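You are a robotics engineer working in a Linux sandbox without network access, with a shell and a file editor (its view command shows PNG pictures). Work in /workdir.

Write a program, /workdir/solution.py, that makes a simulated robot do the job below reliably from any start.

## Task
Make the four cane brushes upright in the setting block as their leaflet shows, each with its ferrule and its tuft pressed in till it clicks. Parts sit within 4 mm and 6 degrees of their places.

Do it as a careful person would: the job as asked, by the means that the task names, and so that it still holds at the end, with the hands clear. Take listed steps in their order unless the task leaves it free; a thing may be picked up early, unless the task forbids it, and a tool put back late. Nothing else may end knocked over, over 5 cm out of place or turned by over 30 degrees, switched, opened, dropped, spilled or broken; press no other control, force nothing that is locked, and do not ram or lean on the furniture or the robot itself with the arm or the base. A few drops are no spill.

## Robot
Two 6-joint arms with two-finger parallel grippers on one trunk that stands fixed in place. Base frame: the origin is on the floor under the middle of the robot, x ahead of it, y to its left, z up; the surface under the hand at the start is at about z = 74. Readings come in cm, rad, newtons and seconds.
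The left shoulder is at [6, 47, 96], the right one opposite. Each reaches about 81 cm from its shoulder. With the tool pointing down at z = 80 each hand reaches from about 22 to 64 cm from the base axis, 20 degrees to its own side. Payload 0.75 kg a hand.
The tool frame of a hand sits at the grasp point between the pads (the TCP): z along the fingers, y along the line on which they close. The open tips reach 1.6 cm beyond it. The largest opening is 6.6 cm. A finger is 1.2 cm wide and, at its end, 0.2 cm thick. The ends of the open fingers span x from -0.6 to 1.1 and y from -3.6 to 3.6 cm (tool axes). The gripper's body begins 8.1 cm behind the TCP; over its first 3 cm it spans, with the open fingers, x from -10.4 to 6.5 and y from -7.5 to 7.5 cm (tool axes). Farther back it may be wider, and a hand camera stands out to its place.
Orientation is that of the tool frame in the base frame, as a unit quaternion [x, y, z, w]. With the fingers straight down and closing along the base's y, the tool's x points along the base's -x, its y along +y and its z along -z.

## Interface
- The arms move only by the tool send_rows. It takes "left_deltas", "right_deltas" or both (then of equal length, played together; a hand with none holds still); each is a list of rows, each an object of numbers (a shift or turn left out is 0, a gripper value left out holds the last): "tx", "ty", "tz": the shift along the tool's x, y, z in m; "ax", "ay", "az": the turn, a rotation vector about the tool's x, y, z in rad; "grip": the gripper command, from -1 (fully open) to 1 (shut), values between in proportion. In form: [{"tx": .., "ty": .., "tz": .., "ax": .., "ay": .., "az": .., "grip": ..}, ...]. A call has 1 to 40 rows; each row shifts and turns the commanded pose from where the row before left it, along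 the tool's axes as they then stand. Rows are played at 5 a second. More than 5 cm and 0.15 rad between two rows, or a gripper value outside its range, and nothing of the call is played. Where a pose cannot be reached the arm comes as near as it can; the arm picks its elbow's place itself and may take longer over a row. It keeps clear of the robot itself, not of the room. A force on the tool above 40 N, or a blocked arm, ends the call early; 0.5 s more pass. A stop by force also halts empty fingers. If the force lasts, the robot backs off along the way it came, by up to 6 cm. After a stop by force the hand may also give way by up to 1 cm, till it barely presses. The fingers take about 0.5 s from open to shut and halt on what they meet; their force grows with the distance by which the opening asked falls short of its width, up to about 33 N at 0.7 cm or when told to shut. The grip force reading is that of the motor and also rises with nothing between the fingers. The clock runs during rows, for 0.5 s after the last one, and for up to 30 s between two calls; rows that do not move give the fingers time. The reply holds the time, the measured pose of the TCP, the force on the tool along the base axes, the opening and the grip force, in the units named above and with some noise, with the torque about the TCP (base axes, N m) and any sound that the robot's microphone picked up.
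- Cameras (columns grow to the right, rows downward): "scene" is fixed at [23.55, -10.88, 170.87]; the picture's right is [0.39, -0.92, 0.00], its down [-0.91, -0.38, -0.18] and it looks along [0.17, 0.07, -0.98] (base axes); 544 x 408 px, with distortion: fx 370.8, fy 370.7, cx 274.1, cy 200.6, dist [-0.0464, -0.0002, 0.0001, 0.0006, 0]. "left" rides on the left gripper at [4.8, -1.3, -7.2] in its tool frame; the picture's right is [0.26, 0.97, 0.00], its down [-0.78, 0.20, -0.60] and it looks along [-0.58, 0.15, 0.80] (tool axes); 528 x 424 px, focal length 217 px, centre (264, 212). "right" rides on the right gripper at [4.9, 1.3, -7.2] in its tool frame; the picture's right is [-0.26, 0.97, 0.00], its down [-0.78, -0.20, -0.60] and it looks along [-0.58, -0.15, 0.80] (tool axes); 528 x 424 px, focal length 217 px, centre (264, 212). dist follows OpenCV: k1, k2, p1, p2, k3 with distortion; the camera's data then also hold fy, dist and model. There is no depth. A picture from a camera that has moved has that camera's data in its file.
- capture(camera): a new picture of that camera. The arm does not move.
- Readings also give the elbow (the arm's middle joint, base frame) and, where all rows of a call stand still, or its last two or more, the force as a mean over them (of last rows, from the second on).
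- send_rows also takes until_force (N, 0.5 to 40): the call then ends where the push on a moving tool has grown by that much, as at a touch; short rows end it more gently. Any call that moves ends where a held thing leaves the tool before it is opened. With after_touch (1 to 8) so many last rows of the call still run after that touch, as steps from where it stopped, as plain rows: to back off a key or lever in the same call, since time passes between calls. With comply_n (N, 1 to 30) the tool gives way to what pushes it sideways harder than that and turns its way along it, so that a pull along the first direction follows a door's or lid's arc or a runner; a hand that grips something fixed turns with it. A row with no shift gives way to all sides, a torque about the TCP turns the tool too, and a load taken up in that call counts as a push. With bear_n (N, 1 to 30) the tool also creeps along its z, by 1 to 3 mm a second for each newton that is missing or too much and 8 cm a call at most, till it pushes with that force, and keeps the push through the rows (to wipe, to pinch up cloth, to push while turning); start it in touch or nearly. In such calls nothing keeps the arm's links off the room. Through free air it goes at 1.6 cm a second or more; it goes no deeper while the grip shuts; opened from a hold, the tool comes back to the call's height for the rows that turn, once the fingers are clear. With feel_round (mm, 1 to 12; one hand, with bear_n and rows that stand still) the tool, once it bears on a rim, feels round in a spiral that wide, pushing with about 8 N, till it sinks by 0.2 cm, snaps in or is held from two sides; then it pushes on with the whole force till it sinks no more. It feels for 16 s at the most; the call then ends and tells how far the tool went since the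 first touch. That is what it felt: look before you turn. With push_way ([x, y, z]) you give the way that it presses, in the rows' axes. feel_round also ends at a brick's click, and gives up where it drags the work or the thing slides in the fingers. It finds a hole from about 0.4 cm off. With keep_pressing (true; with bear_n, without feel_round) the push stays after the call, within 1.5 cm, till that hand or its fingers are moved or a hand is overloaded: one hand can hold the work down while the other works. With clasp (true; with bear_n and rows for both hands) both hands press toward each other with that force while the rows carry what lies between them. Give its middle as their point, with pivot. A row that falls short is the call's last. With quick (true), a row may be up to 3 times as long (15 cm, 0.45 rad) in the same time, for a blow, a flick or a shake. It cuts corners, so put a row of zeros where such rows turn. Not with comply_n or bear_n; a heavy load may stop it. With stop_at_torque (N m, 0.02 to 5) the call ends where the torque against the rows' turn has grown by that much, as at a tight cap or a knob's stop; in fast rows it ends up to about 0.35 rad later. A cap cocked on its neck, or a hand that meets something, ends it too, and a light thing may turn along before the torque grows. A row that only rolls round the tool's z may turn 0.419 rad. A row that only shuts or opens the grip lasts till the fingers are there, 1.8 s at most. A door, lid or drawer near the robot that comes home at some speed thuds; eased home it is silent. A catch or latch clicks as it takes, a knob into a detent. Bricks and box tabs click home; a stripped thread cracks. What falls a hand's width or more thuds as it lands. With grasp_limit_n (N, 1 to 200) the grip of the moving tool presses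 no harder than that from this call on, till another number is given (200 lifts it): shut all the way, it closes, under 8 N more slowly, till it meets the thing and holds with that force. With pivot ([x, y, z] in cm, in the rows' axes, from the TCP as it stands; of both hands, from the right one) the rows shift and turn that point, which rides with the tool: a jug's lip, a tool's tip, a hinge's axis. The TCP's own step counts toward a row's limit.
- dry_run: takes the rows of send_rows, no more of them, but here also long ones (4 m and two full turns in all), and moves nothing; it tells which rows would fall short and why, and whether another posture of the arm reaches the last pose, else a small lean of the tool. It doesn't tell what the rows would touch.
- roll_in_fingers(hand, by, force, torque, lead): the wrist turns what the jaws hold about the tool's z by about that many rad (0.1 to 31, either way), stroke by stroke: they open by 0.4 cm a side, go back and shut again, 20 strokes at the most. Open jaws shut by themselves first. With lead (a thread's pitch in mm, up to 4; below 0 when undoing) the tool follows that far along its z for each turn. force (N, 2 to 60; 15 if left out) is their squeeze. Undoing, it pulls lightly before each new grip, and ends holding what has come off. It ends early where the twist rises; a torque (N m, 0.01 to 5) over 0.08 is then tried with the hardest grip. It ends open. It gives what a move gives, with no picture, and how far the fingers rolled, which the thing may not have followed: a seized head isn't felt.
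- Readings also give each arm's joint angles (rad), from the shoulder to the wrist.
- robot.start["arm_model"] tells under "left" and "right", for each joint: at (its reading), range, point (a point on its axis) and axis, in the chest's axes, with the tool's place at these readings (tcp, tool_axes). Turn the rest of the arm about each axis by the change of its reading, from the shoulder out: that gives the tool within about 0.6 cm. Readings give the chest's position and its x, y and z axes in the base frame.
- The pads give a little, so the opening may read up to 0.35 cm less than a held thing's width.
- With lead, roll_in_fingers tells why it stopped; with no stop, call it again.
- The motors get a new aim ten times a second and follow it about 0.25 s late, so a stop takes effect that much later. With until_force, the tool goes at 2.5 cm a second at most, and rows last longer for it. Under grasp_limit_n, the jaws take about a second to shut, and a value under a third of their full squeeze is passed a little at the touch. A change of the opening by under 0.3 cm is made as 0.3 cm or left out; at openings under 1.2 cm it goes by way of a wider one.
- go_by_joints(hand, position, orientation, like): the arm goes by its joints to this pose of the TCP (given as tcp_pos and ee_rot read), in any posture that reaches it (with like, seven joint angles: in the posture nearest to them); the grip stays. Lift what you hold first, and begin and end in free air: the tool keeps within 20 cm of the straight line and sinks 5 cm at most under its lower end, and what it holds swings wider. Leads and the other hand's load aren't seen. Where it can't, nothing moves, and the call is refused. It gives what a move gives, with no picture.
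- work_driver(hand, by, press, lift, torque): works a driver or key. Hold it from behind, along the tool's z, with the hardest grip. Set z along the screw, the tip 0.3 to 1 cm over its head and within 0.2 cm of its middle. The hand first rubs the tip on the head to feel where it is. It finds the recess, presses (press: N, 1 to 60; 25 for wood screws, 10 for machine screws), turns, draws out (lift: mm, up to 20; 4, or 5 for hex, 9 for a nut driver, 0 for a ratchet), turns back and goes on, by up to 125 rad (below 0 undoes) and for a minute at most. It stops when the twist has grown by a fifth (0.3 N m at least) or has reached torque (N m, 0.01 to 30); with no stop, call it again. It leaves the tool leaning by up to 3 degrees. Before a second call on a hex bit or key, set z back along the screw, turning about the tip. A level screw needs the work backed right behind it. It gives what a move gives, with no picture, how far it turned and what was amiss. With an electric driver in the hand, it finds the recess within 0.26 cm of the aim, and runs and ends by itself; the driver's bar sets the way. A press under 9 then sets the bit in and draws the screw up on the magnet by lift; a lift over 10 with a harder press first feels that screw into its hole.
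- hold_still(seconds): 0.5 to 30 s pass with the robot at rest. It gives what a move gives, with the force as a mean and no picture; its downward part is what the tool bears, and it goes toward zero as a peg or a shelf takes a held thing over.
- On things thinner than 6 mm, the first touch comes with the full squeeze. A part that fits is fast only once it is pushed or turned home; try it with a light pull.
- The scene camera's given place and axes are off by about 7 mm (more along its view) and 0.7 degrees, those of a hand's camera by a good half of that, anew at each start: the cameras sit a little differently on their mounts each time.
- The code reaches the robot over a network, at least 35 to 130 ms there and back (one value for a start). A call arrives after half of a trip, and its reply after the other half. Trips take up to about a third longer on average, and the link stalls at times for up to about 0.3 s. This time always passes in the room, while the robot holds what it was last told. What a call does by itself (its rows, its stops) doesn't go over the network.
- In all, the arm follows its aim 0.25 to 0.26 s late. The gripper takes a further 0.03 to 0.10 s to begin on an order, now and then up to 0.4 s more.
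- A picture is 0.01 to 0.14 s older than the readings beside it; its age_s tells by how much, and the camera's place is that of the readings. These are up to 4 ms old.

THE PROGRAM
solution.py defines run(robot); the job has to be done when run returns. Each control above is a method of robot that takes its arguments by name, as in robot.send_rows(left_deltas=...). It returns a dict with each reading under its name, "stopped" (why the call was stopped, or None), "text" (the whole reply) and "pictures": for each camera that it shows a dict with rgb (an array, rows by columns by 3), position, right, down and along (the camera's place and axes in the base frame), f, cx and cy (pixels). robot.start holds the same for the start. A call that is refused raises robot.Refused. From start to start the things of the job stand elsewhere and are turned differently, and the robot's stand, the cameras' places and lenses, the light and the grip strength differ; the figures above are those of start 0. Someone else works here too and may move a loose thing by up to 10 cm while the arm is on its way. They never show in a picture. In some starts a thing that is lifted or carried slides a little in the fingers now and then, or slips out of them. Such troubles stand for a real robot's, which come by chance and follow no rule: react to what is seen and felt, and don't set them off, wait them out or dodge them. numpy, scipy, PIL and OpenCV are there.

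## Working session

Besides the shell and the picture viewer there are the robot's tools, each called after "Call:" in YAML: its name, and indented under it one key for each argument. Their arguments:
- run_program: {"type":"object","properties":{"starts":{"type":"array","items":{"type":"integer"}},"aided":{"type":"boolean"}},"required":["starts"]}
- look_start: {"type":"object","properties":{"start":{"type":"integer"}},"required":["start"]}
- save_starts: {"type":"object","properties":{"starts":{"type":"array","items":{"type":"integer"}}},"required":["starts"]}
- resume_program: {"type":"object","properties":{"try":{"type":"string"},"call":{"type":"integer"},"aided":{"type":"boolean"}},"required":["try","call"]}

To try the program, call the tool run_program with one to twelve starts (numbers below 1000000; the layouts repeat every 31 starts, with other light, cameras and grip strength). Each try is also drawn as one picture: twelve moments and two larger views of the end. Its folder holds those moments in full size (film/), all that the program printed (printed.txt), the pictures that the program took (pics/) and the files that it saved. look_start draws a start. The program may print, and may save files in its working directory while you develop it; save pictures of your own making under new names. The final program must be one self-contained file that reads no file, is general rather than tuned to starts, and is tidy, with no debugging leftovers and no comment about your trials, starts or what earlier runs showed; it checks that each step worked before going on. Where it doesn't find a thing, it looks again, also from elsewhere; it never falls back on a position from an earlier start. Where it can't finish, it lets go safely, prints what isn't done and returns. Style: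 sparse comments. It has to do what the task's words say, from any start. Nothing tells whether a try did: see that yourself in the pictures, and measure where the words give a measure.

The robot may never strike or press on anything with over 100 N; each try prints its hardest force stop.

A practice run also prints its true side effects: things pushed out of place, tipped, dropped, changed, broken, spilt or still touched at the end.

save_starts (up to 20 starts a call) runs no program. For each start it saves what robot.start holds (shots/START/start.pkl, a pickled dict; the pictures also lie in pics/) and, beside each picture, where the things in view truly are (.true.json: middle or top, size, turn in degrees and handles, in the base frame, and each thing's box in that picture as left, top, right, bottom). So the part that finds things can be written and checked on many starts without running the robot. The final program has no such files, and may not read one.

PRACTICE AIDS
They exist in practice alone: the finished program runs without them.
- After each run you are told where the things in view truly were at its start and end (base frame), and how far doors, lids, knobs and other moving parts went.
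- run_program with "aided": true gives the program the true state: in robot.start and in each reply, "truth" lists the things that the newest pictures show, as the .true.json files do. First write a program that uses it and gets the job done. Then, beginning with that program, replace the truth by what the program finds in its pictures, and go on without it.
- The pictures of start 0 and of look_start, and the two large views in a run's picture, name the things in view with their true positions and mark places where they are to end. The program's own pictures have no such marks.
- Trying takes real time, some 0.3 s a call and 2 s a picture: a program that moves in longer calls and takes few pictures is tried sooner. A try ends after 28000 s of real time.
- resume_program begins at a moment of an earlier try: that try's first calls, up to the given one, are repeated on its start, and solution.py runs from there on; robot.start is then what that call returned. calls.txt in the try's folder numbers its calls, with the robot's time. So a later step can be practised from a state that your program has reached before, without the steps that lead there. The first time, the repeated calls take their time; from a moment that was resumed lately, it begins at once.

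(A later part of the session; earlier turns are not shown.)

```bash
cd /workdir && wc -l src/*.py dev/*.py && cat build.sh && cat src/f_job.py
```

```text
    95 src/a_geom.py
   393 src/b_vision.py
   286 src/c_arm.py
    91 src/d_find.py
   181 src/e_plan.py
   598 src/f_job.py
    35 dev/aided.py
    43 dev/base0.py
    35 dev/blk.py
    38 dev/blk2.py
    13 dev/bore.py
    15 dev/cal.py
    26 dev/cal2.py
     7 dev/collect.py
     9 dev/conv007.py
    65 dev/core1.py
    86 dev/dbg.py
    24 dev/det.py
     4 dev/ed.py
    80 dev/exp1.py
    63 dev/exp2.py
    17 dev/exp3.py
    35 dev/feas.py
    26 dev/fing.py
    49 dev/fing2.py
    19 dev/geo.py
     1 dev/guard.py
    16 dev/h2.py
    18 dev/heldchk.py
    19 dev/heldset.py
    28 dev/kin.py
     5 dev/lags.py
    11 dev/lay.py
    10 dev/leaf.py
    18 dev/leaf2.py
    25 dev/lib.py
    67 dev/mock.py
    19 dev/mont.py
    13 dev/mount.py
    10 dev/multi.py
     6 dev/mv.py
    13 dev/offline.py
    32 dev/paint.py
    10 dev/prof.py
    44 dev/quant.py
    21 dev/reach.py
    21 dev/rect.py
    17 dev/show.py
    20 dev/sing.py
    19 dev/stat.py
    11 dev/swung.py
    28 dev/tuftcal.py
   107 dev/vis0.py
    22 dev/x1.py
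    20 dev/x2.py
    52 dev/x3.py
    18 dev/x4.py
  3054 total
#!/bin/bash
cd /workdir; cat src/*.py "$@" dev/dbg.py > solution.py; python3 -m py_compile solution.py
# ---------------------------------------------------------------- the job

# Where the hands look from: place in the block's frame, yaw and pitch. The second list reaches farther out.
LOOKS = {"right": ([((-8, -6, 17), 35, 30), ((-18, 0, 20), 15, 5), ((-8, -18, 19), 70, 10),
                    ((-13, -8, 20), -60, 10), ((-22, -20, 23), 0, 5)],
                   [((-8, -28, 21), -5, 15), ((-22, -26, 22), -60, 0), ((-28, -8, 22), 60, -15), ((-28, -14, 22), -30, -20)]),
         "left": ([((-8, 8, 15), -45, 35), ((-12, 22, 17), -70, 0), ((-18, 20, 21), -15, 0)],
                  [((-7, 27, 19), 0, 10), ((-20, 30, 22), 40, 0), ((-28, 16, 22), -50, -15)])}
# Where to try a socket again, in leeways ahead and to the left.
RETRIES = [(0, 0), (0, 0), (-1, 0), (0, -1), (1, 0), (0, 1), (0, 0), (-2, 0), (2, 0), (0, -2), (0, 2)]


class Brush:
    def __init__(self, colour, hole):
        self.colour, self.hole, self.parts = colour, hole, []

    def colour_of(self, shape):
        return {CANE: self.colour, FERRULE: "", TUFT: TUFT_FOR[self.colour]}[shape]

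    def mouth(self, shape):
        """Where the foot of this kind of part goes in."""
        return self.hole + UP * (0 if shape is CANE else CANE.length - CANE.depth)

    def seat(self, shape):
        return upright(self.mouth(shape) - UP * shape.depth)


class Job:
    def __init__(self, robot):
        self.robot = robot
        self.left, self.right = self.arms = Arm(robot, "left"), Arm(robot, "right")
        self.room = Room(self.arms)
        self.brushes = []

    # ---- moving

    def other(self, arm):
        return self.left if arm is self.right else self.right

    def travel(self, arm, T):
        """Takes a clear way to T, and another one if the arm falls short on it."""
        for last in (False, False, True):
            if arm.astray:
                arm.anchor(arm.T)
            try:
                for leg in self.room.route(arm, T):
                    if norm(leg[-1] - leg[0]) > 0.01:
                        arm.follow(leg[1:][::-2][::-1], 0.7 if arm.part else 1.0)
                return arm.play([], rest=1)
            except Trouble:
                if last or not arm.astray:
                    raise

    def park(self, arm):
        place = arm.pivots[0] * [0, 0.7, 0] + [36, 0, TABLE + 25]
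        if norm(arm.T[:3, 3] - place) > 5:
            self.travel(arm, pose(pointing(arm.radial(place), 20), place))

    def close_in(self, arm, point, goal, aim, leeway, keenness, outward=False):
        """Brings a point of the tool down to its place in goal, which aim looks for anew from each height.

        leeway is the miss that will do: sideways, and up or down.
        """
        self.travel(arm, shifted(goal, arm.descent(goal, keenness, outward)[0] * HOVER))
        goal = aim(HOVER)
        for attempt in range(5):
            way, progress = arm.descent(goal, keenness, outward)
            if not attempt:
                arm.straight(shifted(goal, way * HOVER), 0.4)
            arm.straight(shifted(goal, way * 3.2), 0.2)
            for height in (2.2, 1.2, 0.5, 0, 0):
                arm.creep(point, carry(goal, point) + way * height, progress)
                if height in (2.2, 0.5):
                    goal = aim(height)
                miss = carry(arm.T, point) - carry(goal, point)
                dbg('  cone', height, 'miss', miss - way * height, 'rot', (rotvec(arm.T @ inv(goal)) * 57.3).round(1), ((arm.command - arm.q) * 1000).round(), way if height > 2 else '')
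                if not height and norm(miss / np.take(leeway, [0, 0, 1])) < 1 + 0.3 * attempt:
                    if norm(rotvec(inv(goal) @ arm.T)) < 0.06:
                        return progress
            arm.straight(shifted(goal, way * HOVER), 0.3)
        raise Trouble(f"the {arm.side} hand does not get to its place")

    # ---- seeing

    def sight(self, arm):
        """A view from the hand; where it shows the block, that corrects the model of the arm."""
        view, block = arm.look(), self.room.block
        doubt = max(4 / (1 + len(arm.sightings)), 1)
        if unit(view.eye - block[:3, 3])[2] > 0.22 and view.shows(view.project(carry(block, BLOCK.points))).sum() > 80:
            fit = Fit([view], BLOCK, block, doubt * np.repeat([0.012, 0.25], 3), about=view.T, search=2 + doubt)
            fit = Fit([view], BLOCK, fit.T, [0.05] * 3 + [1.0] * 3, reaches=(2, 2))
            dbg('  block', arm.side, 'sup %.2f n %d' % (fit.support, fit.count), np.degrees(rotvec(inv(block) @ fit.T)), (inv(block) @ fit.T)[:3, 3])
            if fit.support > 0.5 and fit.count > 60:
                arm.learn(inv(view.T) @ fit.T, block, fit.information)
                view.T = arm.T @ arm.mount
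        return view

    def view_from_both_sides(self, arm, point, toward, slopes):
        views = []
        self.park(self.other(arm))
        for turn in (-30, 30):
            with contextlib.suppress(NoWay):
                self.travel(arm, self.room.lookout(arm, point, toward + turn, (16, 20, 25), slopes))
                views.append(self.sight(arm))
        return arm.updated(views)

    def get_bearings(self):
        """Finds the block from above, then the parts and the marks from the hands."""
        blocks, leaflets = [], []
        for x, y, z in ((35, 35, 100), (28, 48, 104), (42, 55, 104)):
            for arm, side in zip(self.arms, (1, -1)):
                arm.anchor(pose(pointing(-20 * side, 0), [x, y * side, z]))
            view = View(self.robot.capture(camera="scene")["pictures"]["scene"])
            blocks.append(find_fixture(view, BLOCK, BLOCK_TOP))
            leaflets.append(find_fixture(view, LEAFLET, TABLE + 0.5))
            (count, block), (leaflet_count, leaflet) = (max(found, key=lambda f: f[0]) for found in (blocks, leaflets))
            if count > 100 and leaflet_count > 45:
                break
        if count < 80 or not leaflet_count:
            raise Trouble("the setting block and its leaflet are not to be seen")
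        self.room.block, self.room.leaflet = block, leaflet
        for arm in self.arms:
            arm.jaws(WIDEST)
            if not arm.calibrate():
                self.park(arm)
                arm.calibrate()
            dbg('mount', (inv(arm.given_mount) @ arm.mount)[:3, 3], arm.grey)
        marks = read_marks(self.survey(), block)
        dbg('marks', marks)
        if len(marks) < len(HOLES):
            raise Trouble("the marks on the block cannot be told apart")
        self.brushes = [Brush(marks[i], carry(block, [0, y, 0])) for i, y in enumerate(HOLES)]

    def survey(self, wide=False):
        """Looks over the table with both hands and notes every loose part."""
        room, seen = self.room, []
        for arm in (self.right, self.left):
            self.park(self.other(arm))
            arm.jaws(WIDEST)
            usual, farther, views = *LOOKS[arm.side], []
            for place, yaw, pitch in usual + farther * wide:
                with contextlib.suppress(NoWay):
                    self.travel(arm, room.block @ pose(pointing(yaw, pitch), place))
                    views.append(self.sight(arm))
            seen += arm.updated(views)
        views = seen
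        room.parts = [p for p in room.parts if p.fixed]
        for shape, colours in ((CANE, TUFT_FOR), (TUFT, TUFT_FOR.values()), (FERRULE, [""] * 4)):
            for part in room.parts:
                views = [view.without(carry(part.T, part.shape.skin)) for view in views]
            for colour in dict.fromkeys(colours):
                wanted = list(colours).count(colour) - sum(p.shape is shape and p.colour == colour for p in room.parts)
                found = find_parts(views, shape, colour, room.on_table, wanted)[:wanted] if wanted else []
                room.parts += [Part(shape, colour, T) for score, T in found if score > 0.4]
                dbg('  found', shape.name, colour, [(round(float(s), 2), fmt(T), near(shape.name, carry(T, UP * shape.length / 2))) for s, T in found])
        room.note_holder()
        return seen

    def examine(self, part):
        """Looks at a loose part closely, and round about if it has gone; tells whether it was found."""
        room, shape, middle = self.room, part.shape, part.middle
        arm = self.left if carry(inv(room.block), middle)[1] > (9 if shape is CANE else 15) else self.right
        views = self.view_from_both_sides(arm, middle, arm.radial(middle), (50, 65, 35))

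        def allowed(places):
            apart = [p.distance(places) > 0.3 for p in room.parts if p is not part]
            return np.all([room.on_table(places), np.linalg.norm(places - middle, axis=1) < 14, *apart], 0)
        found = [(score + 0.1 * (norm(T[:3, 3] - part.T[:3, 3]) < 1.5), T)
                 for score, T in find_parts(views, shape, part.colour, allowed, 2)
                 if allowed(carry(T, [UP * shape.length / 2]))[0]]
        score, T = max(found, key=lambda f: f[0], default=(0, None))
        dbg('  examined', part, np.array([f[0] for f in found]), fmt(part.T), T is not None and fmt(T), near(shape.name, middle))
        if score > 0.5:
            part.T = T
            room.note_holder()
        return score > 0.5

    def locate(self, shape, colour):
        for attempt in range(3):
            if attempt:
                self.survey(wide=attempt > 1)
            known = [p for p in self.room.parts if p.shape is shape and p.colour == colour and not p.fixed]
            part = min(known, key=lambda p: p.middle[0], default=None)
            if part and self.examine(part):
                return part
        raise Trouble(f"no {Part(shape, colour, None)} is to be found")

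    def measure_held(self, arm, view):
        """Where the part lies in the fingers: about as it was taken, unless it has slid or swung round."""
        part = arm.part
        if arm.gap < 0.9:
            raise Trouble(f"the {part} is no longer in the fingers")
        model, guess = part.shape.model(part.colour, held=True), arm.T @ arm.taken
        about = arm.T @ pose(rot([0, np.arctan2(*arm.taken[::2, 2]), 0]), TIP)
        across, slides = 0.15 if arm is self.left else 0.04, np.array([0, -0.2, 0.2, 0.4, 0.6, 0.8, 1.0])
        fits = [Fit([view], model, guess @ pose(None, -UP * slide), [0.01, 0.015, 0.01, across, 0.02, 0.1],
                    about=about, reaches=(3, 2, 2)) for slide in slides]
        best = np.argmax([fit.support for fit in fits] - 0.12 * np.abs(slides))
        part.T, arm.taken = fits[best].T, arm.taken @ pose(None, -UP * slides[best])
        arm.held = inv(arm.T) @ part.T
        dbg('  held', arm.part, best, '%.2f' % fits[best].support, np.array(model.presence(view, arm.part.T)), arm.held[:3, 3], 's %.2f' % carry(inv(arm.held), TIP)[2], fmt(arm.part.T), near(arm.part.shape.name, arm.part.middle))

        def merit(fit):
            return fit.support + model.presence(view, fit.T)[0]
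        if merit(fits[best]) < 0.25:
            swung = Fit([view], model, guess, [0.01, 0.6, 0.01, 0.2, 0.02, 0.6], about=about, search=6, tries=6000)
            dbg('  SWUNG', '%.2f' % swung.support, np.array(model.presence(view, swung.T)), swung.x, fmt(swung.T))
            if merit(swung) > merit(fits[best]) + 0.15:
                part.T = swung.T
                arm.held = arm.taken = between_pads(inv(arm.T) @ part.T)
                raise Trouble(f"the {part} has shifted in the fingers")

    def inspect(self, brush, shape):
        """The pose of the part that stands on this brush's socket, or None."""
        seat, model = brush.seat(shape), shape.model(brush.colour_of(shape))
        views = self.view_from_both_sides(self.right, carry(seat, UP * shape.hold), 10, (35, 50))
        if not views:
            return None
        fit = Fit(views, model, seat, [0.012, 0.012, 1e-4, 0.08, 0.08, 0.6], about=pose(None, brush.hole), search=4)
        presence = np.mean([model.presence(view, fit.T)[0] for view in views])
        dbg('INSPECT', shape.name, '%.2f sup %.2f' % (presence, fit.support), fit.T[:3, 3] - seat[:3, 3], '%.1f' % lean(fit.T), near(shape.name, seat[:3, 3]))
        return fit.T if presence > 0.25 else None

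    # ---- taking and leaving

    def grasp(self, arm, part, grip, opening, spread):
        guess, views, shape = part.T, [], part.shape

        def aim(height):
            views.append(self.sight(arm))
            fit = Fit(arm.updated(views[-3:]), part.model, guess, spread,
                      about=pose(None, carry(guess, UP * shape.hold)), search=4)
            dbg('  part', part, 'sup %.2f n %d' % (fit.support, fit.count), np.array(part.model.presence(views[-1], fit.T)), fit.x.round(1), fmt(fit.T), near(part.shape.name, part.middle))
            if part.model.presence(views[-1], fit.T)[0] < (0.25 if height == HOVER else 0.08):
                raise Trouble(f"the {part} is not where it was")
            part.T = fit.T
            return part.T @ grip
        arm.jaws(opening)
        self.close_in(arm, TIP, part.T @ grip, aim, (0.3, 0.25), 0.5)
        held = between_pads(inv(arm.T) @ part.T)
        arm.jaws(0)
        dbg('gap', arm.gap, carry(inv(held), TIP))
        if not 1.2 < arm.gap < 2.15:
            arm.jaws(opening)
            raise Trouble(f"the fingers have missed the {part}")
        arm.part, arm.held, arm.taken = part, held, held

    def pick(self, arm, part, grip, opening):
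        self.park(self.other(arm))
        self.grasp(arm, part, grip, opening, [0.01, 0.01, 0.04 if lean(part.T) > 45 else 1e-4, 0.4, 0.4, 0.15])
        arm.straight(shifted(arm.T, UP * 4.5), 0.25, rest=1)
        self.measure_held(arm, arm.look())

    def let_go(self, arm):
        arm.part.T = arm.T @ arm.held
        arm.part = arm.held = None
        arm.jaws(arm.gap + 1.5)

    def set_down(self, arm):
< truncated lines 321-374 >
...(self, pitch):
        left, right = self.arms
        place = upright(carry(self.room.block, [-17, 10, 7]))
        grips = [pose(rot(UP * np.radians(turn))) @ inv(left.held) for turn in range(0, 360, 8)]
        self.park(right)
        self.travel(left, place @ max(grips, key=lambda g: g[:3, 2] @ heading(left.radial(place[:3, 3]) - 10)))
        self.measure_held(left, left.look())
        self.take_upright(left.part, pitch, [0.03, 0.03, 1e-4, 0.5, 0.5, 0.5])
        self.let_go(left)
        left.straight(left.T @ pose(None, [0, 0, -6]), 0.5)
        self.measure_held(right, right.look())

    def fetch(self, brush, shape):
        """Gets the part into the right hand: directly, by way of the left hand or by way of a better spot."""
        left, right = self.arms
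        while not right.part:
            part = left.part or self.locate(shape, brush.colour_of(shape))
            costs = self.insertion_costs(brush, part)
            if not costs:
                raise NoWay(f"no room to put the {part} in")
            if shape is CANE and not left.part:
                self.take(left, part, CANE.holds[1], {75: 0, 90: 0, 105: 0})
            if shape is CANE and left.part and abs(left.held[2, 2]) < 0.37:
                self.hand_over(min(costs, key=costs.get))
            elif left.part or not self.take(right, part, shape.hold, costs):
                anyhow = dict.fromkeys(range(0, 181, 15), 0)
                for arm, s in itertools.product(self.arms, shape.holds[::-1]):
                    if arm.part or self.take(arm, part, s, anyhow):
                        self.set_down(arm)
                        raise Trouble(f"the {part} had to be moved first")
                raise NoWay(f"no hand gets at the {part}")

    # ---- putting in

    def align(self, brush, earlier, slides, helped):
        """Measures the held part and its socket; gives where the socket's mouth is, or None if it is hidden.

        The right camera cannot tell well how far off the part is; helped, the left one does that from the side.
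        """
        right, part = self.right, self.right.part
        shape, about = part.shape, pose(None, brush.mouth(part.shape))
        if shape is CANE:
            model, guess, sway = BLOCK, self.room.block, [0.004] * 3
        else:
            model, guess, sway = socket_model(brush.colour, shape is TUFT), brush.seat(CANE), [0.015, 0.015, 1e-4]
        mouth = carry(inv(guess), brush.mouth(shape))
        own = self.sight(right)
        self.measure_held(right, own)
        earlier.append(own.without(carry(part.T, shape.skin)))
        socket = Fit(right.updated(earlier[-3:]), model, guess, sway + [0.3, 0.3, 0.1], about=about, search=4)
        if socket.support < 0.3:
            return None
        socket = Fit(earlier[-1:], model, socket.T, [0.002] * 3 + [0.06, 0.06, 0.02], about=about, reaches=(2, 2))
        found, ray = carry(socket.T, mouth), part.T[:3, 3] - own.eye
        dbg('  socket %.2f' % socket.support, found - brush.mouth(shape), 'ERR own', err(part, brush, found))
        if helped:
            other = self.sight(self.left)
            seen = Fit([other], model, socket.T, sway + [0.4] * 3, about=about, search=4)
            other.T = shifted(other.T, found - carry(seen.T, mouth))
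            fingers = hand_points(round(right.gap, 1))
            nearer = (fingers[:, 2] > -8) & (fingers[:, 1] * carry(inv(right.T), other.eye)[1] > 0)
            beside = Fit([other.without(carry(right.T, fingers[nearer]))], shape.model(part.colour, held=True), part.T,
                         [0.02, 0.02, 1e-4, 0.2, 0.2, 0.2], search=4)
            ahead, off = unit(np.cross(UP, found - other.eye)), beside.T[:3, 3] - part.T[:3, 3]
            slide = (off @ ahead) * (unit(ray) @ ahead) / ((unit(ray) @ ahead) ** 2 + 0.01)
            dbg('  beside %.2f %.2f n %d' % (seen.support, beside.support, beside.count), 'slide %.2f range %.2f' % (slide, norm(ray) + slide), off - slide * unit(ray), 'ERR two', err(part, brush, found - slide * unit(ray)))
            if min(seen.support, beside.support) > 0.35 and abs(slide) < 1.2 and abs(off[2] - slide * unit(ray)[2]) < 0.6:
                slides.append(slide)
        if slides:
            usual = np.median(slides[-5:])
            right.held = inv(right.T) @ shifted(part.T, unit(ray) * np.clip(slides[-1], usual - 0.2, usual + 0.2))
        return found

    def watch(self, point, toward, slopes):
        """Brings the left camera to where it sees the point from the side, if it can."""
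        with contextlib.suppress(NoWay):
            self.left.jaws(0)
            self.travel(self.left, self.room.lookout(self.left, point, toward, (15, 18, 22, 26, 31), slopes))
            return True
        return False

    def enter(self, brush, seat, helped, offset):
        """Hooks the tilted part into its socket and rights it; gives the socket's mouth if it went in."""
        right, shape, views, slides = self.right, self.right.part.shape, [], []
        mouth, hooked = brush.mouth(shape), shape.entry[0][0] > 0

        def waypoint(tilt, aside, depth):
            level = turn_onto((seat @ right.held)[:3, 2], UP) @ seat[:3, :3]
            low = unit(level @ rot(UP * roll_for(max(tilt, 1), right.held)) @ right.held[:3, 2] * [1, 1, 0])
            return placing(level @ rot(UP * roll_for(tilt, right.held)), right.held[:3, 3],
                           mouth + offset + low * aside - UP * depth)

        def aim(height):
            found = self.align(brush, views, slides, helped and height < HOVER)
            if found is not None:
                mouth[:] = found
            elif height < 1:
                raise Trouble(f"the socket for the {right.part} is not to be seen")
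            foot[:] = right.held[:3, 3]
            return shifted(waypoint(*shape.entry[0]), short)
        foot = right.held[:3, 3].copy()
        short = 0.2 * right.descent(seat, 1, hooked)[0] * [1, 1, 0]
        progress = self.close_in(right, foot, waypoint(*shape.entry[0]), aim, (shape.leeway, 0.35), 1, hooked)
        free = right.trail
        TRACE.clear()
        for before, step in zip(shape.entry, shape.entry[1:]):
            roll, target = roll_for(step[0], right.held) - roll_for(before[0], right.held), carry(waypoint(*step), foot)
            lowest = carry(right.T @ pose(rot(UP * roll)), foot)[2] - 0.55 + right.trail - free
            if hooked:
                right.creep(foot, np.r_[target[:2], max(target[2], lowest)], progress, roll)
            else:
                right.glide(UP * (before[2] - step[2]))
            TRACE.append('%d,%d,%d/%d' % (*((carry(right.T, foot) - target) * 100), (right.trail - free) * 100))
        if (mouth - carry(right.T, foot))[2] < 0.45:
            right.play([right.command + 6 * right.bearing_down(foot)], 0.2, rest=2)
            TRACE.append('P %s' % (carry(right.T, foot) - mouth))
        depth = (mouth - carry(right.T, foot))[2]
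        dbg('ENTRY', shape.name, shape.entry[0][0], offset, ' '.join(TRACE), 'D %.2f' % depth, right.reply['right_ft_force'][2], SNAP(self), near(shape.name, mouth), near('cane', brush.hole))
        if depth > 0.45 and shape is TUFT:
            found = self.align(brush, views, slides, helped)
            dbg('CHECK', found is not None and carry(right.T, right.held[:3, 3]) - found)
            if found is not None and norm((carry(right.T, right.held[:3, 3]) - found)[:2]) > 0.7:
                return None
        return mouth if depth > 0.45 else None

    def press(self, mouth):
        """Sinks the entered part and pushes it till it clicks or is home."""
        right, shape = self.right, self.right.part.shape
        foot, free = right.held[:3, 3], right.trail

        def depth():
            return (mouth - carry(right.T, foot))[2]
        for _ in range(12):
            if depth() > shape.depth + 0.3 or right.trail - free > 0.5:
                break
            right.glide(0.3 * (mouth - carry(right.T, foot)) * [1, 1, 0] - 0.35 * UP)
            dbg('  sink', carry(right.T, foot) - mouth, 'lag %.2f' % (right.trail - free), right.reply['right_ft_force'])
        command, q, T, start = right.command, right.q, right.T, depth()
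        for force in range(3, shape.push + 1, 3):
            if right.clicked or depth() > shape.depth + 0.7 or right.reply["right_ft_force"][2] > 32:
                break
            sunk = np.linalg.solve(right.true(q)[1], np.r_[UP * (start - min(depth(), shape.depth)), 0, 0, 0])
            right.play([command + sunk + force * right.bearing_down(foot)], 0.3, rest=2)
            dbg('  press', force, carry(right.T, foot) - mouth, right.reply['right_ft_force'], (rotvec(right.T @ inv(T)) * 57.3).round(1))
        dbg('PRESSED', right.clicked, '%.2f' % depth(), SNAP(self), near(shape.name, mouth), near('cane', mouth))
        right.play([right.q + right.lead(np.zeros(6), right.q)], 0.3, rest=1)

    def push_home(self, mouth):
        """Presses the entered part in and lets go of it, come what may."""
        right, part = self.right, self.right.part
        right.clicked = False
        with contextlib.suppress(Trouble):
            self.press(mouth)
        part.clicked |= right.clicked
        self.let_go(right)
        right.straight(shifted(right.T, -3 * heading(bearing(right.T[:3, 2])) + UP * 1.5), 0.3)

    def insert(self, brush):
        right, room, part = self.right, self.room, self.right.part
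        shape, mouth = part.shape, brush.mouth(part.shape)
        cost, grip = room.best_turn(right, brush.seat(shape), inv(right.held), 2.8, room.obstacles(right), shape.entry[0][0])
        if grip is not None:
            seat = upright(mouth) @ grip
            dbg('place', cost, bearing(seat[:3, 2]), right.reaching(seat))
            self.travel(right, shifted(seat, right.descent(seat, 1, True)[0] * HOVER))
            yaw = bearing(seat[:3, 2])
            helped = shape is not FERRULE and self.watch(mouth + UP, yaw - 90, (30, 40, 50) if shape is CANE else (16, 24, 32))
            for ahead, aside in RETRIES:
                found = self.enter(brush, seat, helped, (heading(yaw) * ahead + heading(yaw + 90) * aside) * shape.leeway)
                if found is not None:
                    self.push_home(found)
                    return
                right.straight(shifted(right.T, UP * 3), 0.2)
        self.set_down(right)
        raise Trouble(f"the {part} does not go in as it was held")

    def press_again(self, brush, part):
        """Takes a part that stands too high on its socket, and pushes it home."""
        costs = self.insertion_costs(brush, part)
        self.take_upright(part, min(costs, key=costs.get, default=55), [0.01, 0.01, 1e-4, 0.2, 0.2, 0.2])
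        self.push_home(np.r_[part.T[:2, 3], brush.mouth(part.shape)[2]])

    # ---- the whole

    def recover(self):
        """After a trouble: forgets what is no longer held and lifts the hands clear."""
        for arm in self.arms:
            with contextlib.suppress(Trouble):
                arm.play([], rest=2)
                if arm.part and (arm.gap < 0.9 or (arm is self.left and self.right.part)):
                    self.let_go(arm)
        for arm in self.arms[::-1]:
            with contextlib.suppress(Trouble):
                if arm.T[2, 3] < TABLE + 20:
                    arm.straight(shifted(arm.T, 4 * UP - 1.5 * heading(bearing(arm.T[:3, 2]))), 0.3, rest=1)
                if arm.astray:
                    arm.anchor(arm.T)

    @contextlib.contextmanager
    def taking_trouble(self, step):
        try:
            yield
        except Trouble as trouble:
            print(f"Trouble with {step}: {trouble}.")
            dbg('TROUBLE', trouble)
            self.recover()

    def empty_hands(self):
        for arm in self.arms[::-1]:
            if arm.part:
                with contextlib.suppress(Trouble):
                    self.set_down(arm)

    def seat_fully(self, brush, part):
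        """Tells whether the part is on its socket; if it is, presses it till it is home."""
        seat = brush.seat(part.shape)
        for _ in range(4):
            T = self.inspect(brush, part.shape)
            if T is None:
                return False
            part.T = T
            if T[2, 3] < seat[2, 3] + 0.3 and (part.clicked or part.shape is not TUFT):
                part.T, part.fixed = seat, True
                return True
            self.press_again(brush, part)
        raise Trouble(f"the {part} is not home yet")

    def fit_part(self, brush, shape):
        """Puts one part into its place, with as many goes as it takes within reason."""
        part = None
        for attempt in range(10):
            with self.taking_trouble(f"the {brush.colour} brush"):
                if self.right.part or not part:
                    self.fetch(brush, shape)
                    part = self.right.part
                    self.insert(brush)
                if self.seat_fully(brush, part):
                    brush.parts.append(part)
                    return
                print(f"The {part} is not on the {brush.colour} brush.")
                part = None
            if attempt % 3 == 2:
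                self.empty_hands()
            if part and part.distance(brush.mouth(shape)[None])[0] > 2:
                part = None
        self.stand_clear()

    def stand_clear(self):
        self.recover()
        self.empty_hands()
        for arm in self.arms[::-1]:
            with contextlib.suppress(Trouble):
                self.park(arm)

    def nearness(self, brush, shape):
        """Tufts stand close together, so the nearest has to be taken first."""
        tufts = [p for p in self.room.parts if shape is p.shape is TUFT and p.colour == brush.colour_of(TUFT)]
        return min((norm(p.middle - self.right.pivots[0]) for p in tufts), default=0)

    def work(self):
        for _ in range(3):
            if not self.brushes:
                with self.taking_trouble("the first look round"):
                    self.get_bearings()
        for step, shape in enumerate(SHAPES):
            for brush in sorted(self.brushes, key=lambda b: self.nearness(b, shape)):
                if len(brush.parts) == step:
                    dbg('=====', shape.name, brush.colour)
                    self.fit_part(brush, shape)
        for brush in self.brushes:
            with self.taking_trouble("the last check"):
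                if len(brush.parts) == len(SHAPES) and self.inspect(brush, TUFT) is None:
                    brush.parts.pop().fixed = False
                    self.fit_part(brush, TUFT)
        if self.brushes:
            self.stand_clear()


def run(robot):
    job = Job(robot)
    job.work()
    undone = [f"the {shape.name} of the {brush.colour} brush" for brush in job.brushes for shape in SHAPES[len(brush.parts):]]
    if undone or not job.brushes:
        print(f"Not done: {', '.join(undone) or 'any of the brushes'}.")
    else:
        print("All four brushes are made.")
```

```bash
cd /workdir && sed -n 238,300p src/f_job.py
```

```text
        arm.jaws(opening)
        self.close_in(arm, TIP, part.T @ grip, aim, (0.3, 0.25), 0.5)
        held = between_pads(inv(arm.T) @ part.T)
        arm.jaws(0)
        dbg('gap', arm.gap, carry(inv(held), TIP))
        if not 1.2 < arm.gap < 2.15:
            arm.jaws(opening)
            raise Trouble(f"the fingers have missed the {part}")
        arm.part, arm.held, arm.taken = part, held, held

    def pick(self, arm, part, grip, opening):
        self.park(self.other(arm))
        self.grasp(arm, part, grip, opening, [0.01, 0.01, 0.04 if lean(part.T) > 45 else 1e-4, 0.4, 0.4, 0.15])
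        arm.straight(shifted(arm.T, UP * 4.5), 0.25, rest=1)
        self.measure_held(arm, arm.look())

    def let_go(self, arm):
        arm.part.T = arm.T @ arm.held
        arm.part = arm.held = None
        arm.jaws(arm.gap + 1.5)

    def set_down(self, arm):
        """Lays the held part on a free spot that both hands reach."""
        room, part = self.room, arm.part
        shape, around = part.shape, room.obstacles(arm)
        spots = carry(room.block, [(x, y, 0) for x in range(-24, -9, 2) for y in range(2, 14, 2)])
        spots = spots * [1, 1, 0] + UP * (TABLE + 1)
        spot = spots[np.argmax(around(spots)[1:].min(0))] - UP
        stances = [(0, upright(spot + 0.1 * UP))] * (shape is FERRULE)
        for yaw, rise in itertools.product(range(0, 360, 30), (0, 0.3, 0.7)):
            foot = spot + UP * 1.1 - heading(yaw) * shape.length / 2
            stances.append((3 + 8 * rise, upright(foot, heading(yaw) + UP * (rise + shape.lying[1]))))
        options = [(extra, T, *room.best_turn(arm, T, inv(arm.held), 3.2, around)) for extra, T in stances]
        _, T, _, grip = min(options, key=lambda o: o[0] + o[2])
        if grip is None:
            raise NoWay(f"no place to put the {part} down")
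        self.park(self.other(arm))
        self.close_in(arm, TIP, T @ grip, lambda height: T @ grip, (0.6, 0.4), 0.5)
        self.let_go(arm)
        arm.straight(shifted(arm.T, UP * 5), 0.3)

    def insertion_costs(self, brush, part):
        """For each pitch of the right hand's grip, how hard it makes putting the part in."""
        around, shape = self.room.obstacles(self.right, part), part.shape
        costs = {pitch: self.room.best_turn(self.right, brush.seat(shape), grip_on(shape.hold, pitch), 2.8, around,
                                            shape.entry[0][0])[0] for pitch in range(25, 91, 5)}
        return {pitch: cost for pitch, cost in costs.items() if np.isfinite(cost)}

    def easiest_grip(self, arm, part, s, costs):
        """Of the grips s from the foot with these pitches: the part's pose, the grip and the opening, or None."""
        around, best = self.room.obstacles(arm, part, other_hand=part is self.other(arm).part), (np.inf, None)
        for T, (opening, lift, price), pitch in itertools.product(part.poses, part.shape.approaches, costs):
            if price + costs[pitch] < best[0]:
                raised = shifted(T, UP * max(TABLE + 1.15 - carry(T, UP * s)[2], lift))
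                cost, grip = self.room.best_turn(arm, raised, grip_on(s, pitch), opening, around)
                if cost + price + costs[pitch] < best[0]:
                    best = cost + price + costs[pitch], (T, inv(T) @ raised @ grip, opening)
        dbg('take', arm.side, part, '%.1f' % best[0], best[1] is not None and (round(180 - lean(best[1][1])), round(bearing((best[1][0] @ best[1][1])[:3, 2])), best[1][2], arm.posture(best[1][0] @ best[1][1])))
        return best[1]

    def take(self, arm, part, s, costs):
        """Picks the part up, if there is room for that."""
        way = self.easiest_grip(arm, part, s, costs)
```

```bash
cd /workdir && cat src/e_plan.py src/d_find.py
```

```text
# ---------------------------------------------------------------- keeping clear

TIP = np.array([0.42, 0.0, 1.0])
HOVER = 5.0


class Part:
    def __init__(self, shape, colour, T):
        self.shape, self.colour, self.T = shape, colour, T
        self.model, self.fixed, self.clicked = shape.model(colour), False, False

    def __str__(self):
        return f"{self.colour} {self.shape.name}".strip()

    @property
    def middle(self):
        return carry(self.T, UP * self.shape.length / 2)

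    @property
    def poses(self):
        """A ferrule is the same from either end."""
        flipped = self.T @ pose(rot([np.pi, 0, 0]), UP * self.shape.length)
        return [self.T, flipped] if self.shape is FERRULE and lean(self.T) > 45 else [self.T]

    def distance(self, points):
        x, y, s = carry(inv(self.T), points).T
        beyond = np.maximum(-s, s - self.shape.length)
        return np.hypot(np.maximum(np.hypot(x, y) - self.shape.radius(s), 0), np.maximum(beyond, 0))


def box_distance(points, T, half):
    return np.linalg.norm(np.maximum(np.abs(carry(inv(T), points)) - half, 0), axis=1)


def grip_on(s, pitch, roll=0):
    """The tool's pose in a part's frame when it holds the part s from its foot."""
    return placing(pointing(roll, pitch), TIP, UP * s)


def between_pads(held):
    """A part's pose in the tool's frame once the closing fingers have centred it."""
    return shifted(held, [0, -carry(held, UP * carry(inv(held), TIP)[2])[1], 0])


def roll_for(tilt, held):
    """The roll about the tool's z that tilts a held part by so many degrees."""
    return 2 * np.arcsin(min(np.sin(np.radians(tilt) / 2) / max(np.hypot(*held[:2, 2]), 0.01), 0.6))


def swing(a, b):
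    """Joint readings from a to b; the forearm does not roll while the wrist is nearly straight."""
    path = np.linspace(a, b, int(np.abs(b - a) @ [25, 25, 18, 4, 8, 4] / 1.5) + 2)
    progress = np.cumsum(np.r_[0, 0.02 + (np.abs(path[1:, 4]) > 0.3)])
    path[:, 3::2] = a[3::2] + np.outer(progress / progress[-1], b[3::2] - a[3::2])
    return list(path)


class Room:
    """What is known to stand on the table, and where the hands fit in between."""

    def __init__(self, arms):
        self.arms, self.block, self.leaflet, self.parts, self.holder = arms, None, None, [], []

    def from_leaflet(self, points):
        x, y, z = carry(inv(self.leaflet), points).T
        outside = np.maximum([0.525 * z - 0.85 * x, np.abs(y) - 21, np.maximum(z - 26.5, x - 20)], 0)
        return np.linalg.norm(outside, axis=0) - 0.4

    def on_table(self, points):
        """Whether loose parts may lie at these places."""
        x, y, z = carry(inv(self.block), points).T
        off_block = (np.abs(x) > 3.6) | (np.abs(y) > 13.4)
        return (x > -35) & (x < 20) & (np.abs(y) < 44) & off_block & (self.from_leaflet(points) > 0)

    def note_holder(self):
        """The holder lies under the tufts that stand."""
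        feet = np.array([p.T[:3, 3] for p in self.parts if p.shape is TUFT and not p.fixed and lean(p.T) < 45])
        for foot in feet:
            along = rot(UP * np.radians(bearing(np.linalg.svd(feet - feet.mean(0))[2][0])))
            if all(norm(T[:2, 3] - foot[:2]) > 1.5 for T in self.holder):
                self.holder.append(pose(along, [*foot[:2], TABLE + 1.1]))

    def obstacles(self, arm, skip=None, other_hand=False):
        """A function that gives the distances of points from each thing in the way of this arm."""
        hands = [cKDTree(carry(a.T, hand_points(round(a.gap, 1)))) for a in self.arms if other_hand and a is not arm]
        parts = [p for p in self.parts if p is not skip and p is not arm.part]

        def distances(points):
            beyond = -36.5 - carry(inv(self.block), points)[:, 1]
            clutter = np.maximum(-beyond, points[:, 2] - TABLE - np.interp(beyond, (8, 14), (1.7, 6)))
            rows = [points[:, 2] - TABLE, self.from_leaflet(points), clutter,
                    box_distance(points, shifted(self.block, -1.4 * UP), (3.2, 13, 1.4))]
            rows.append(np.min([rows[0] + 9] + [box_distance(points, T, (2.8, 2.2, 1.1)) for T in self.holder], 0))
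            rows += [hand.query(points, distance_upper_bound=12)[0] - 0.5 for hand in hands]
            return np.array(rows + [p.distance(points) for p in parts])
        return distances

    def ease(self, arm, goal, gap, distances, near=None):
        """The cost of working with the tool at goal, and the posture for it."""
        q = arm.posture(goal) if near is None else arm.posture(goal, near)
        if q is None or abs(q[4]) < 0.22:
            return np.inf, None
        above = arm.posture(shifted(goal, HOVER * UP), q)
        if above is None:
            return np.inf, None
        points = hand_points(gap)
        tips = carry(goal, points[points[:, 2] > 1.6])
        margins = np.r_[0.2 + 0.09 * np.linalg.norm(points - TIP, axis=1), np.full(2 * len(tips), 0.7)]
        points = np.vstack([carry(goal, points), tips + HOVER / 2 * UP, tips + HOVER * UP])
        crowding = (margins / np.maximum(distances(points), 1e-3)).max(1)
        if crowding.max() > 2:
            return np.inf, None
        straight_wrist = min(abs(q[4]), abs(above[4])) if q[4] * above[4] > 0 else 0
        strain = np.maximum([(1 - min(q[2], above[2])) / 0.3, (0.6 - straight_wrist) / 0.2, (q[1] - 1.0) / 0.12], 0)
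        return (crowding ** 2).sum() + (strain ** 2).sum() + 0.1 * (q[3] ** 2 + q[5] ** 2), q

    def best_turn(self, arm, frame, grip, gap, distances, tilt=0):
        """The easiest way round a part's axis for this grip: its cost and the tool's pose in the frame.

        With tilt, there must also be room to roll the part that far about its foot.
        """
        best, roll = (np.inf, None), roll_for(tilt, inv(grip))
        for turn in range(0, 360, 8):
            turned = pose(rot(UP * np.radians(turn))) @ grip
            cost, q = self.ease(arm, frame @ turned, gap, distances)
            if tilt and cost < best[0]:
                rolled = placing((frame @ turned)[:3, :3] @ rot(UP * roll), inv(grip)[:3, 3], frame[:3, 3] + 2 * UP)
                cost += 0.5 * self.ease(arm, rolled, 1.8, distances, q)[0] + roll ** 2
            best = min(best, (cost, turned), key=lambda option: option[0])
        return best

    def route(self, arm, T):
        """Joint readings on a clear way to the pose T, in three legs."""
        q = arm.reaching(T)
        distances, start = self.obstacles(arm, other_hand=True), arm.T
        points = hand_points(round(arm.gap, 1))
        if arm.part:
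            points = np.vstack([points, carry(arm.held, arm.part.shape.skin)])

        def way_out(at, posture, lift, draw):
            path = arm.line(posture, shifted(at, UP * lift - draw * heading(arm.radial(at[:3, 3]))))
            return path and [posture] + path

        def slack(path):
            poses = [arm.chain(p)[0] for p in path]
            clear = np.array([distances(carry(arm.true(p)[0], points)).min() for p in path])
            ends = [np.array([norm(P[:3, 3] - poses[i][:3, 3]) for P in poses]) for i in (0, -1)]
            wanted = np.minimum.reduce([np.full(len(path), 3.0), clear[0] + 0.2 * ends[0], clear[-1] + 0.2 * ends[1]])
            return (clear - wanted).min()

        options = []
        for lifts in ((0, 0), (3, 0), (0, 4), (4, 4), (8, 0), (0, 8), (8, 8), (13, 4), (4, 13), (13, 13), (19, 19)):
            for draw in (0.1, 0.7):
                up, down = way_out(start, arm.q, lifts[0], draw * lifts[0]), way_out(T, q, lifts[1], draw * lifts[1])
                if up and down:
                    legs = [up, swing(up[-1], down[-1]), down[::-1]]
                    options.append((slack(sum(legs, [])), legs))
                    if options[-1][0] > -0.3:
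                        return legs
        if options and max(o[0] for o in options) > -1.2:
            return max(options, key=lambda o: o[0])[1]
        raise NoWay(f"no clear way for the {arm.side} hand")

    def lookout(self, arm, point, toward, spans, slopes):
        """A pose from which the hand's camera sees the point beneath its fingers, looking about toward."""
        distances, points, best = self.obstacles(arm, other_hand=True), hand_points(round(arm.gap, 1)), (np.inf, None)
        for turn, span, slope, aside in itertools.product(range(-40, 41, 10), spans, slopes, (-20, 0, 20)):
            ray = heading(toward + turn) * np.cos(np.radians(slope)) - UP * np.sin(np.radians(slope))
            cost = (turn / 25) ** 2 + (span / spans[0]) ** 2 + ((slope - slopes[0]) / 20) ** 2 + (aside / 30) ** 2
            T = placing(pointing(toward + turn + aside, 78 - slope), arm.mount[:3, 3], point - span * ray)
            q = arm.posture(T) if cost < best[0] else None
            if q is not None and q[2] > 0.5:
                clear = distances(carry(T, points)).min()
                hidden = distances(point - np.outer(np.arange(3.5, span), ray)).min() < 0.8
                cost += (2.5 / max(clear - 1.5, 1e-3)) ** 2 + 5 * hidden
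                best = min(best, (cost, T), key=lambda o: o[0])
        if best[0] > 50:
            raise NoWay(f"the {arm.side} camera finds no place to look from")
        return best[1]


# ---------------------------------------------------------------- finding things

def find_fixture(view, model, height):
    """A thing that stands on the table, by a search of all of it: how many of its edge points show, and its pose."""
    places = np.mgrid[30:85:1.25, -45:45:1.5].reshape(2, -1).T
    found = []
    for yaw in range(-60, 61, 4):
        poses = np.tile(pose(rot(UP * np.radians(yaw)), UP * height), (len(places), 1, 1))
        poses[:, :2, 3] = places
        scores = model.score(view, poses, max(2.0, 0.55 * view.f[0] / (view.eye[2] - TABLE)))
        found += [(scores[i], poses[i]) for i in np.argsort(-scores)[:3]]
    fits = [Fit([view], model, T, [0.01, 0.01, 0.05, 1, 1, 0.5], search=4, reaches=(2, 2))
            for _, T in sorted(found, key=lambda f: -f[0])[:8]]
    fit = max(fits, key=lambda f: f.count)
    dbg('find fixture', np.array([f.support for f in fits]), fit.count, fit.T[:3, 3], bearing(fit.T[:3, 0]))
    return fit.count * (fit.support > 0.45), pose(rot(UP * np.radians(bearing(fit.T[:3, 0]))), [*fit.T[:2, 3], height])


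def read_marks(views, block):
    """The colours of the marks at the holes."""
    spots = carry(block, [[(-2.2, y + aside, 0) for aside in (-0.6, 0, 0.6)] for y in HOLES])
    tones = [np.where(v.shows(v.project(spots))[..., None], sample(v.tones, v.project(spots)), np.nan) for v in views]
    tones = np.concatenate(tones, 1)
    if np.isnan(tones).all(1).any():
        raise Trouble("the marks on the block are not all in sight")
    brightness, redness, yellowness = np.nanmedian(tones, 1).T
    red, blue = np.argmax(redness), np.argmin(yellowness)
    rest = [i for i in np.argsort(brightness) if i not in (red, blue)]
    return dict(zip((red, blue, rest[0], rest[-1]), ("red", "blue", "black", "white")))


def resting_spread(T, across, height):
    """How a part at rest may be off: it can turn on the table but hardly tilt."""
    return [0.012, 0.012, 0.06 if lean(T) > 45 else 1e-4, across, across, height]


def hints(view, shape, model, allowed):
    """Scored poses in which this one view might show the part."""
    s0, _, s1, _, paint, _ = max(model.bands, key=lambda band: band[5])
    like = cv2.GaussianBlur(likeness(view.tones, np.float32(PAINTS[paint])), (0, 0), 1.2) * view.free
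    seeds = np.argwhere(like[::2, ::2] > 0.4)[:, ::-1] * 2.0
    poses = []
    for stance in shape.stances:
        key = carry(stance, UP * (s0 + s1) / 2)
        places = view.on_level(seeds, key[2])
        places = places[np.linalg.norm(places - view.eye, axis=1) < 55]
        places = places[np.unique(np.round(places[:, :2] / 0.4) @ [1, 1e4], return_index=True)[1]]
        places = places[allowed(places)]
        poses.append(np.tile(stance, (len(places), 1, 1)))
        poses[-1][:, :3, 3] += places - key
    poses = np.concatenate(poses)
    if not len(poses):
        return []
    scores = np.concatenate([model.score(view, poses[i:i + 4000], 1.5) for i in range(0, len(poses), 4000)])
    return [(scores[i], poses[i]) for i in np.argsort(-scores)[:400] if scores[i] > 0.3]


def unlikeliness(views, shape, T):
    """Ferrules and tufts mostly stand, and only a ferrule that stands is dark on top."""
    lying = lean(T) > 45
    if shape is not FERRULE:
        return 0.06 * (lying and shape is TUFT)
    top = carry(T, [UP * shape.length / 2]) + UP * shape.length / 2
    darkness = -1 - np.median([sample(view.tones, view.project(top))[0, 0] for view in views])
    return np.clip(darkness if lying else -darkness, 0, 0.25) + 0.03 * lying


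def find_parts(views, shape, colour, allowed, most):
    """The best places for such a part, checked against all views: (score, pose), best first."""
    model, middle, tried, found = shape.model(colour), UP * shape.length / 2, [], []
    for _, T in sorted((h for view in views for h in hints(view, shape, model, allowed)), key=lambda h: -h[0]):
        if len(tried) == 3 * most + 2:
            break
        if any(norm(carry(T, middle) - carry(P, middle)) < 1.6 and (lean(T) > 45) == (lean(P) > 45) for P in tried):
            continue
        tried.append(T)
        seeing = [v for v in views if v.shows(v.project(carry(T, shape.skin))).mean() > 0.7 and norm(v.eye - T[:3, 3]) < 60]
        if seeing:
            seeing.sort(key=lambda v: -model.score(v, T[None], 2.5)[0])
            T = Fit(seeing[:3], model, T, resting_spread(T, 0.4, 0.25 if shape is CANE else 0.1),
                    about=pose(None, carry(T, middle)), search=3, reaches=(), tries=450).T
            scores = sorted((model.score(v, T[None], 1.5)[0] for v in seeing), reverse=True)
            scores = (scores + [0.5 * scores[0]])[:max(2, len(scores) * 3 // 4)]
            found.append((np.mean(scores) - unlikeliness(seeing, shape, T), T))
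    best = []
    for score, T in sorted(found, key=lambda f: -f[0]):
        if all(norm(carry(T, middle) - carry(P, middle)) > 1.7 for _, P in best):
            best.append((score, T))
    return best
```

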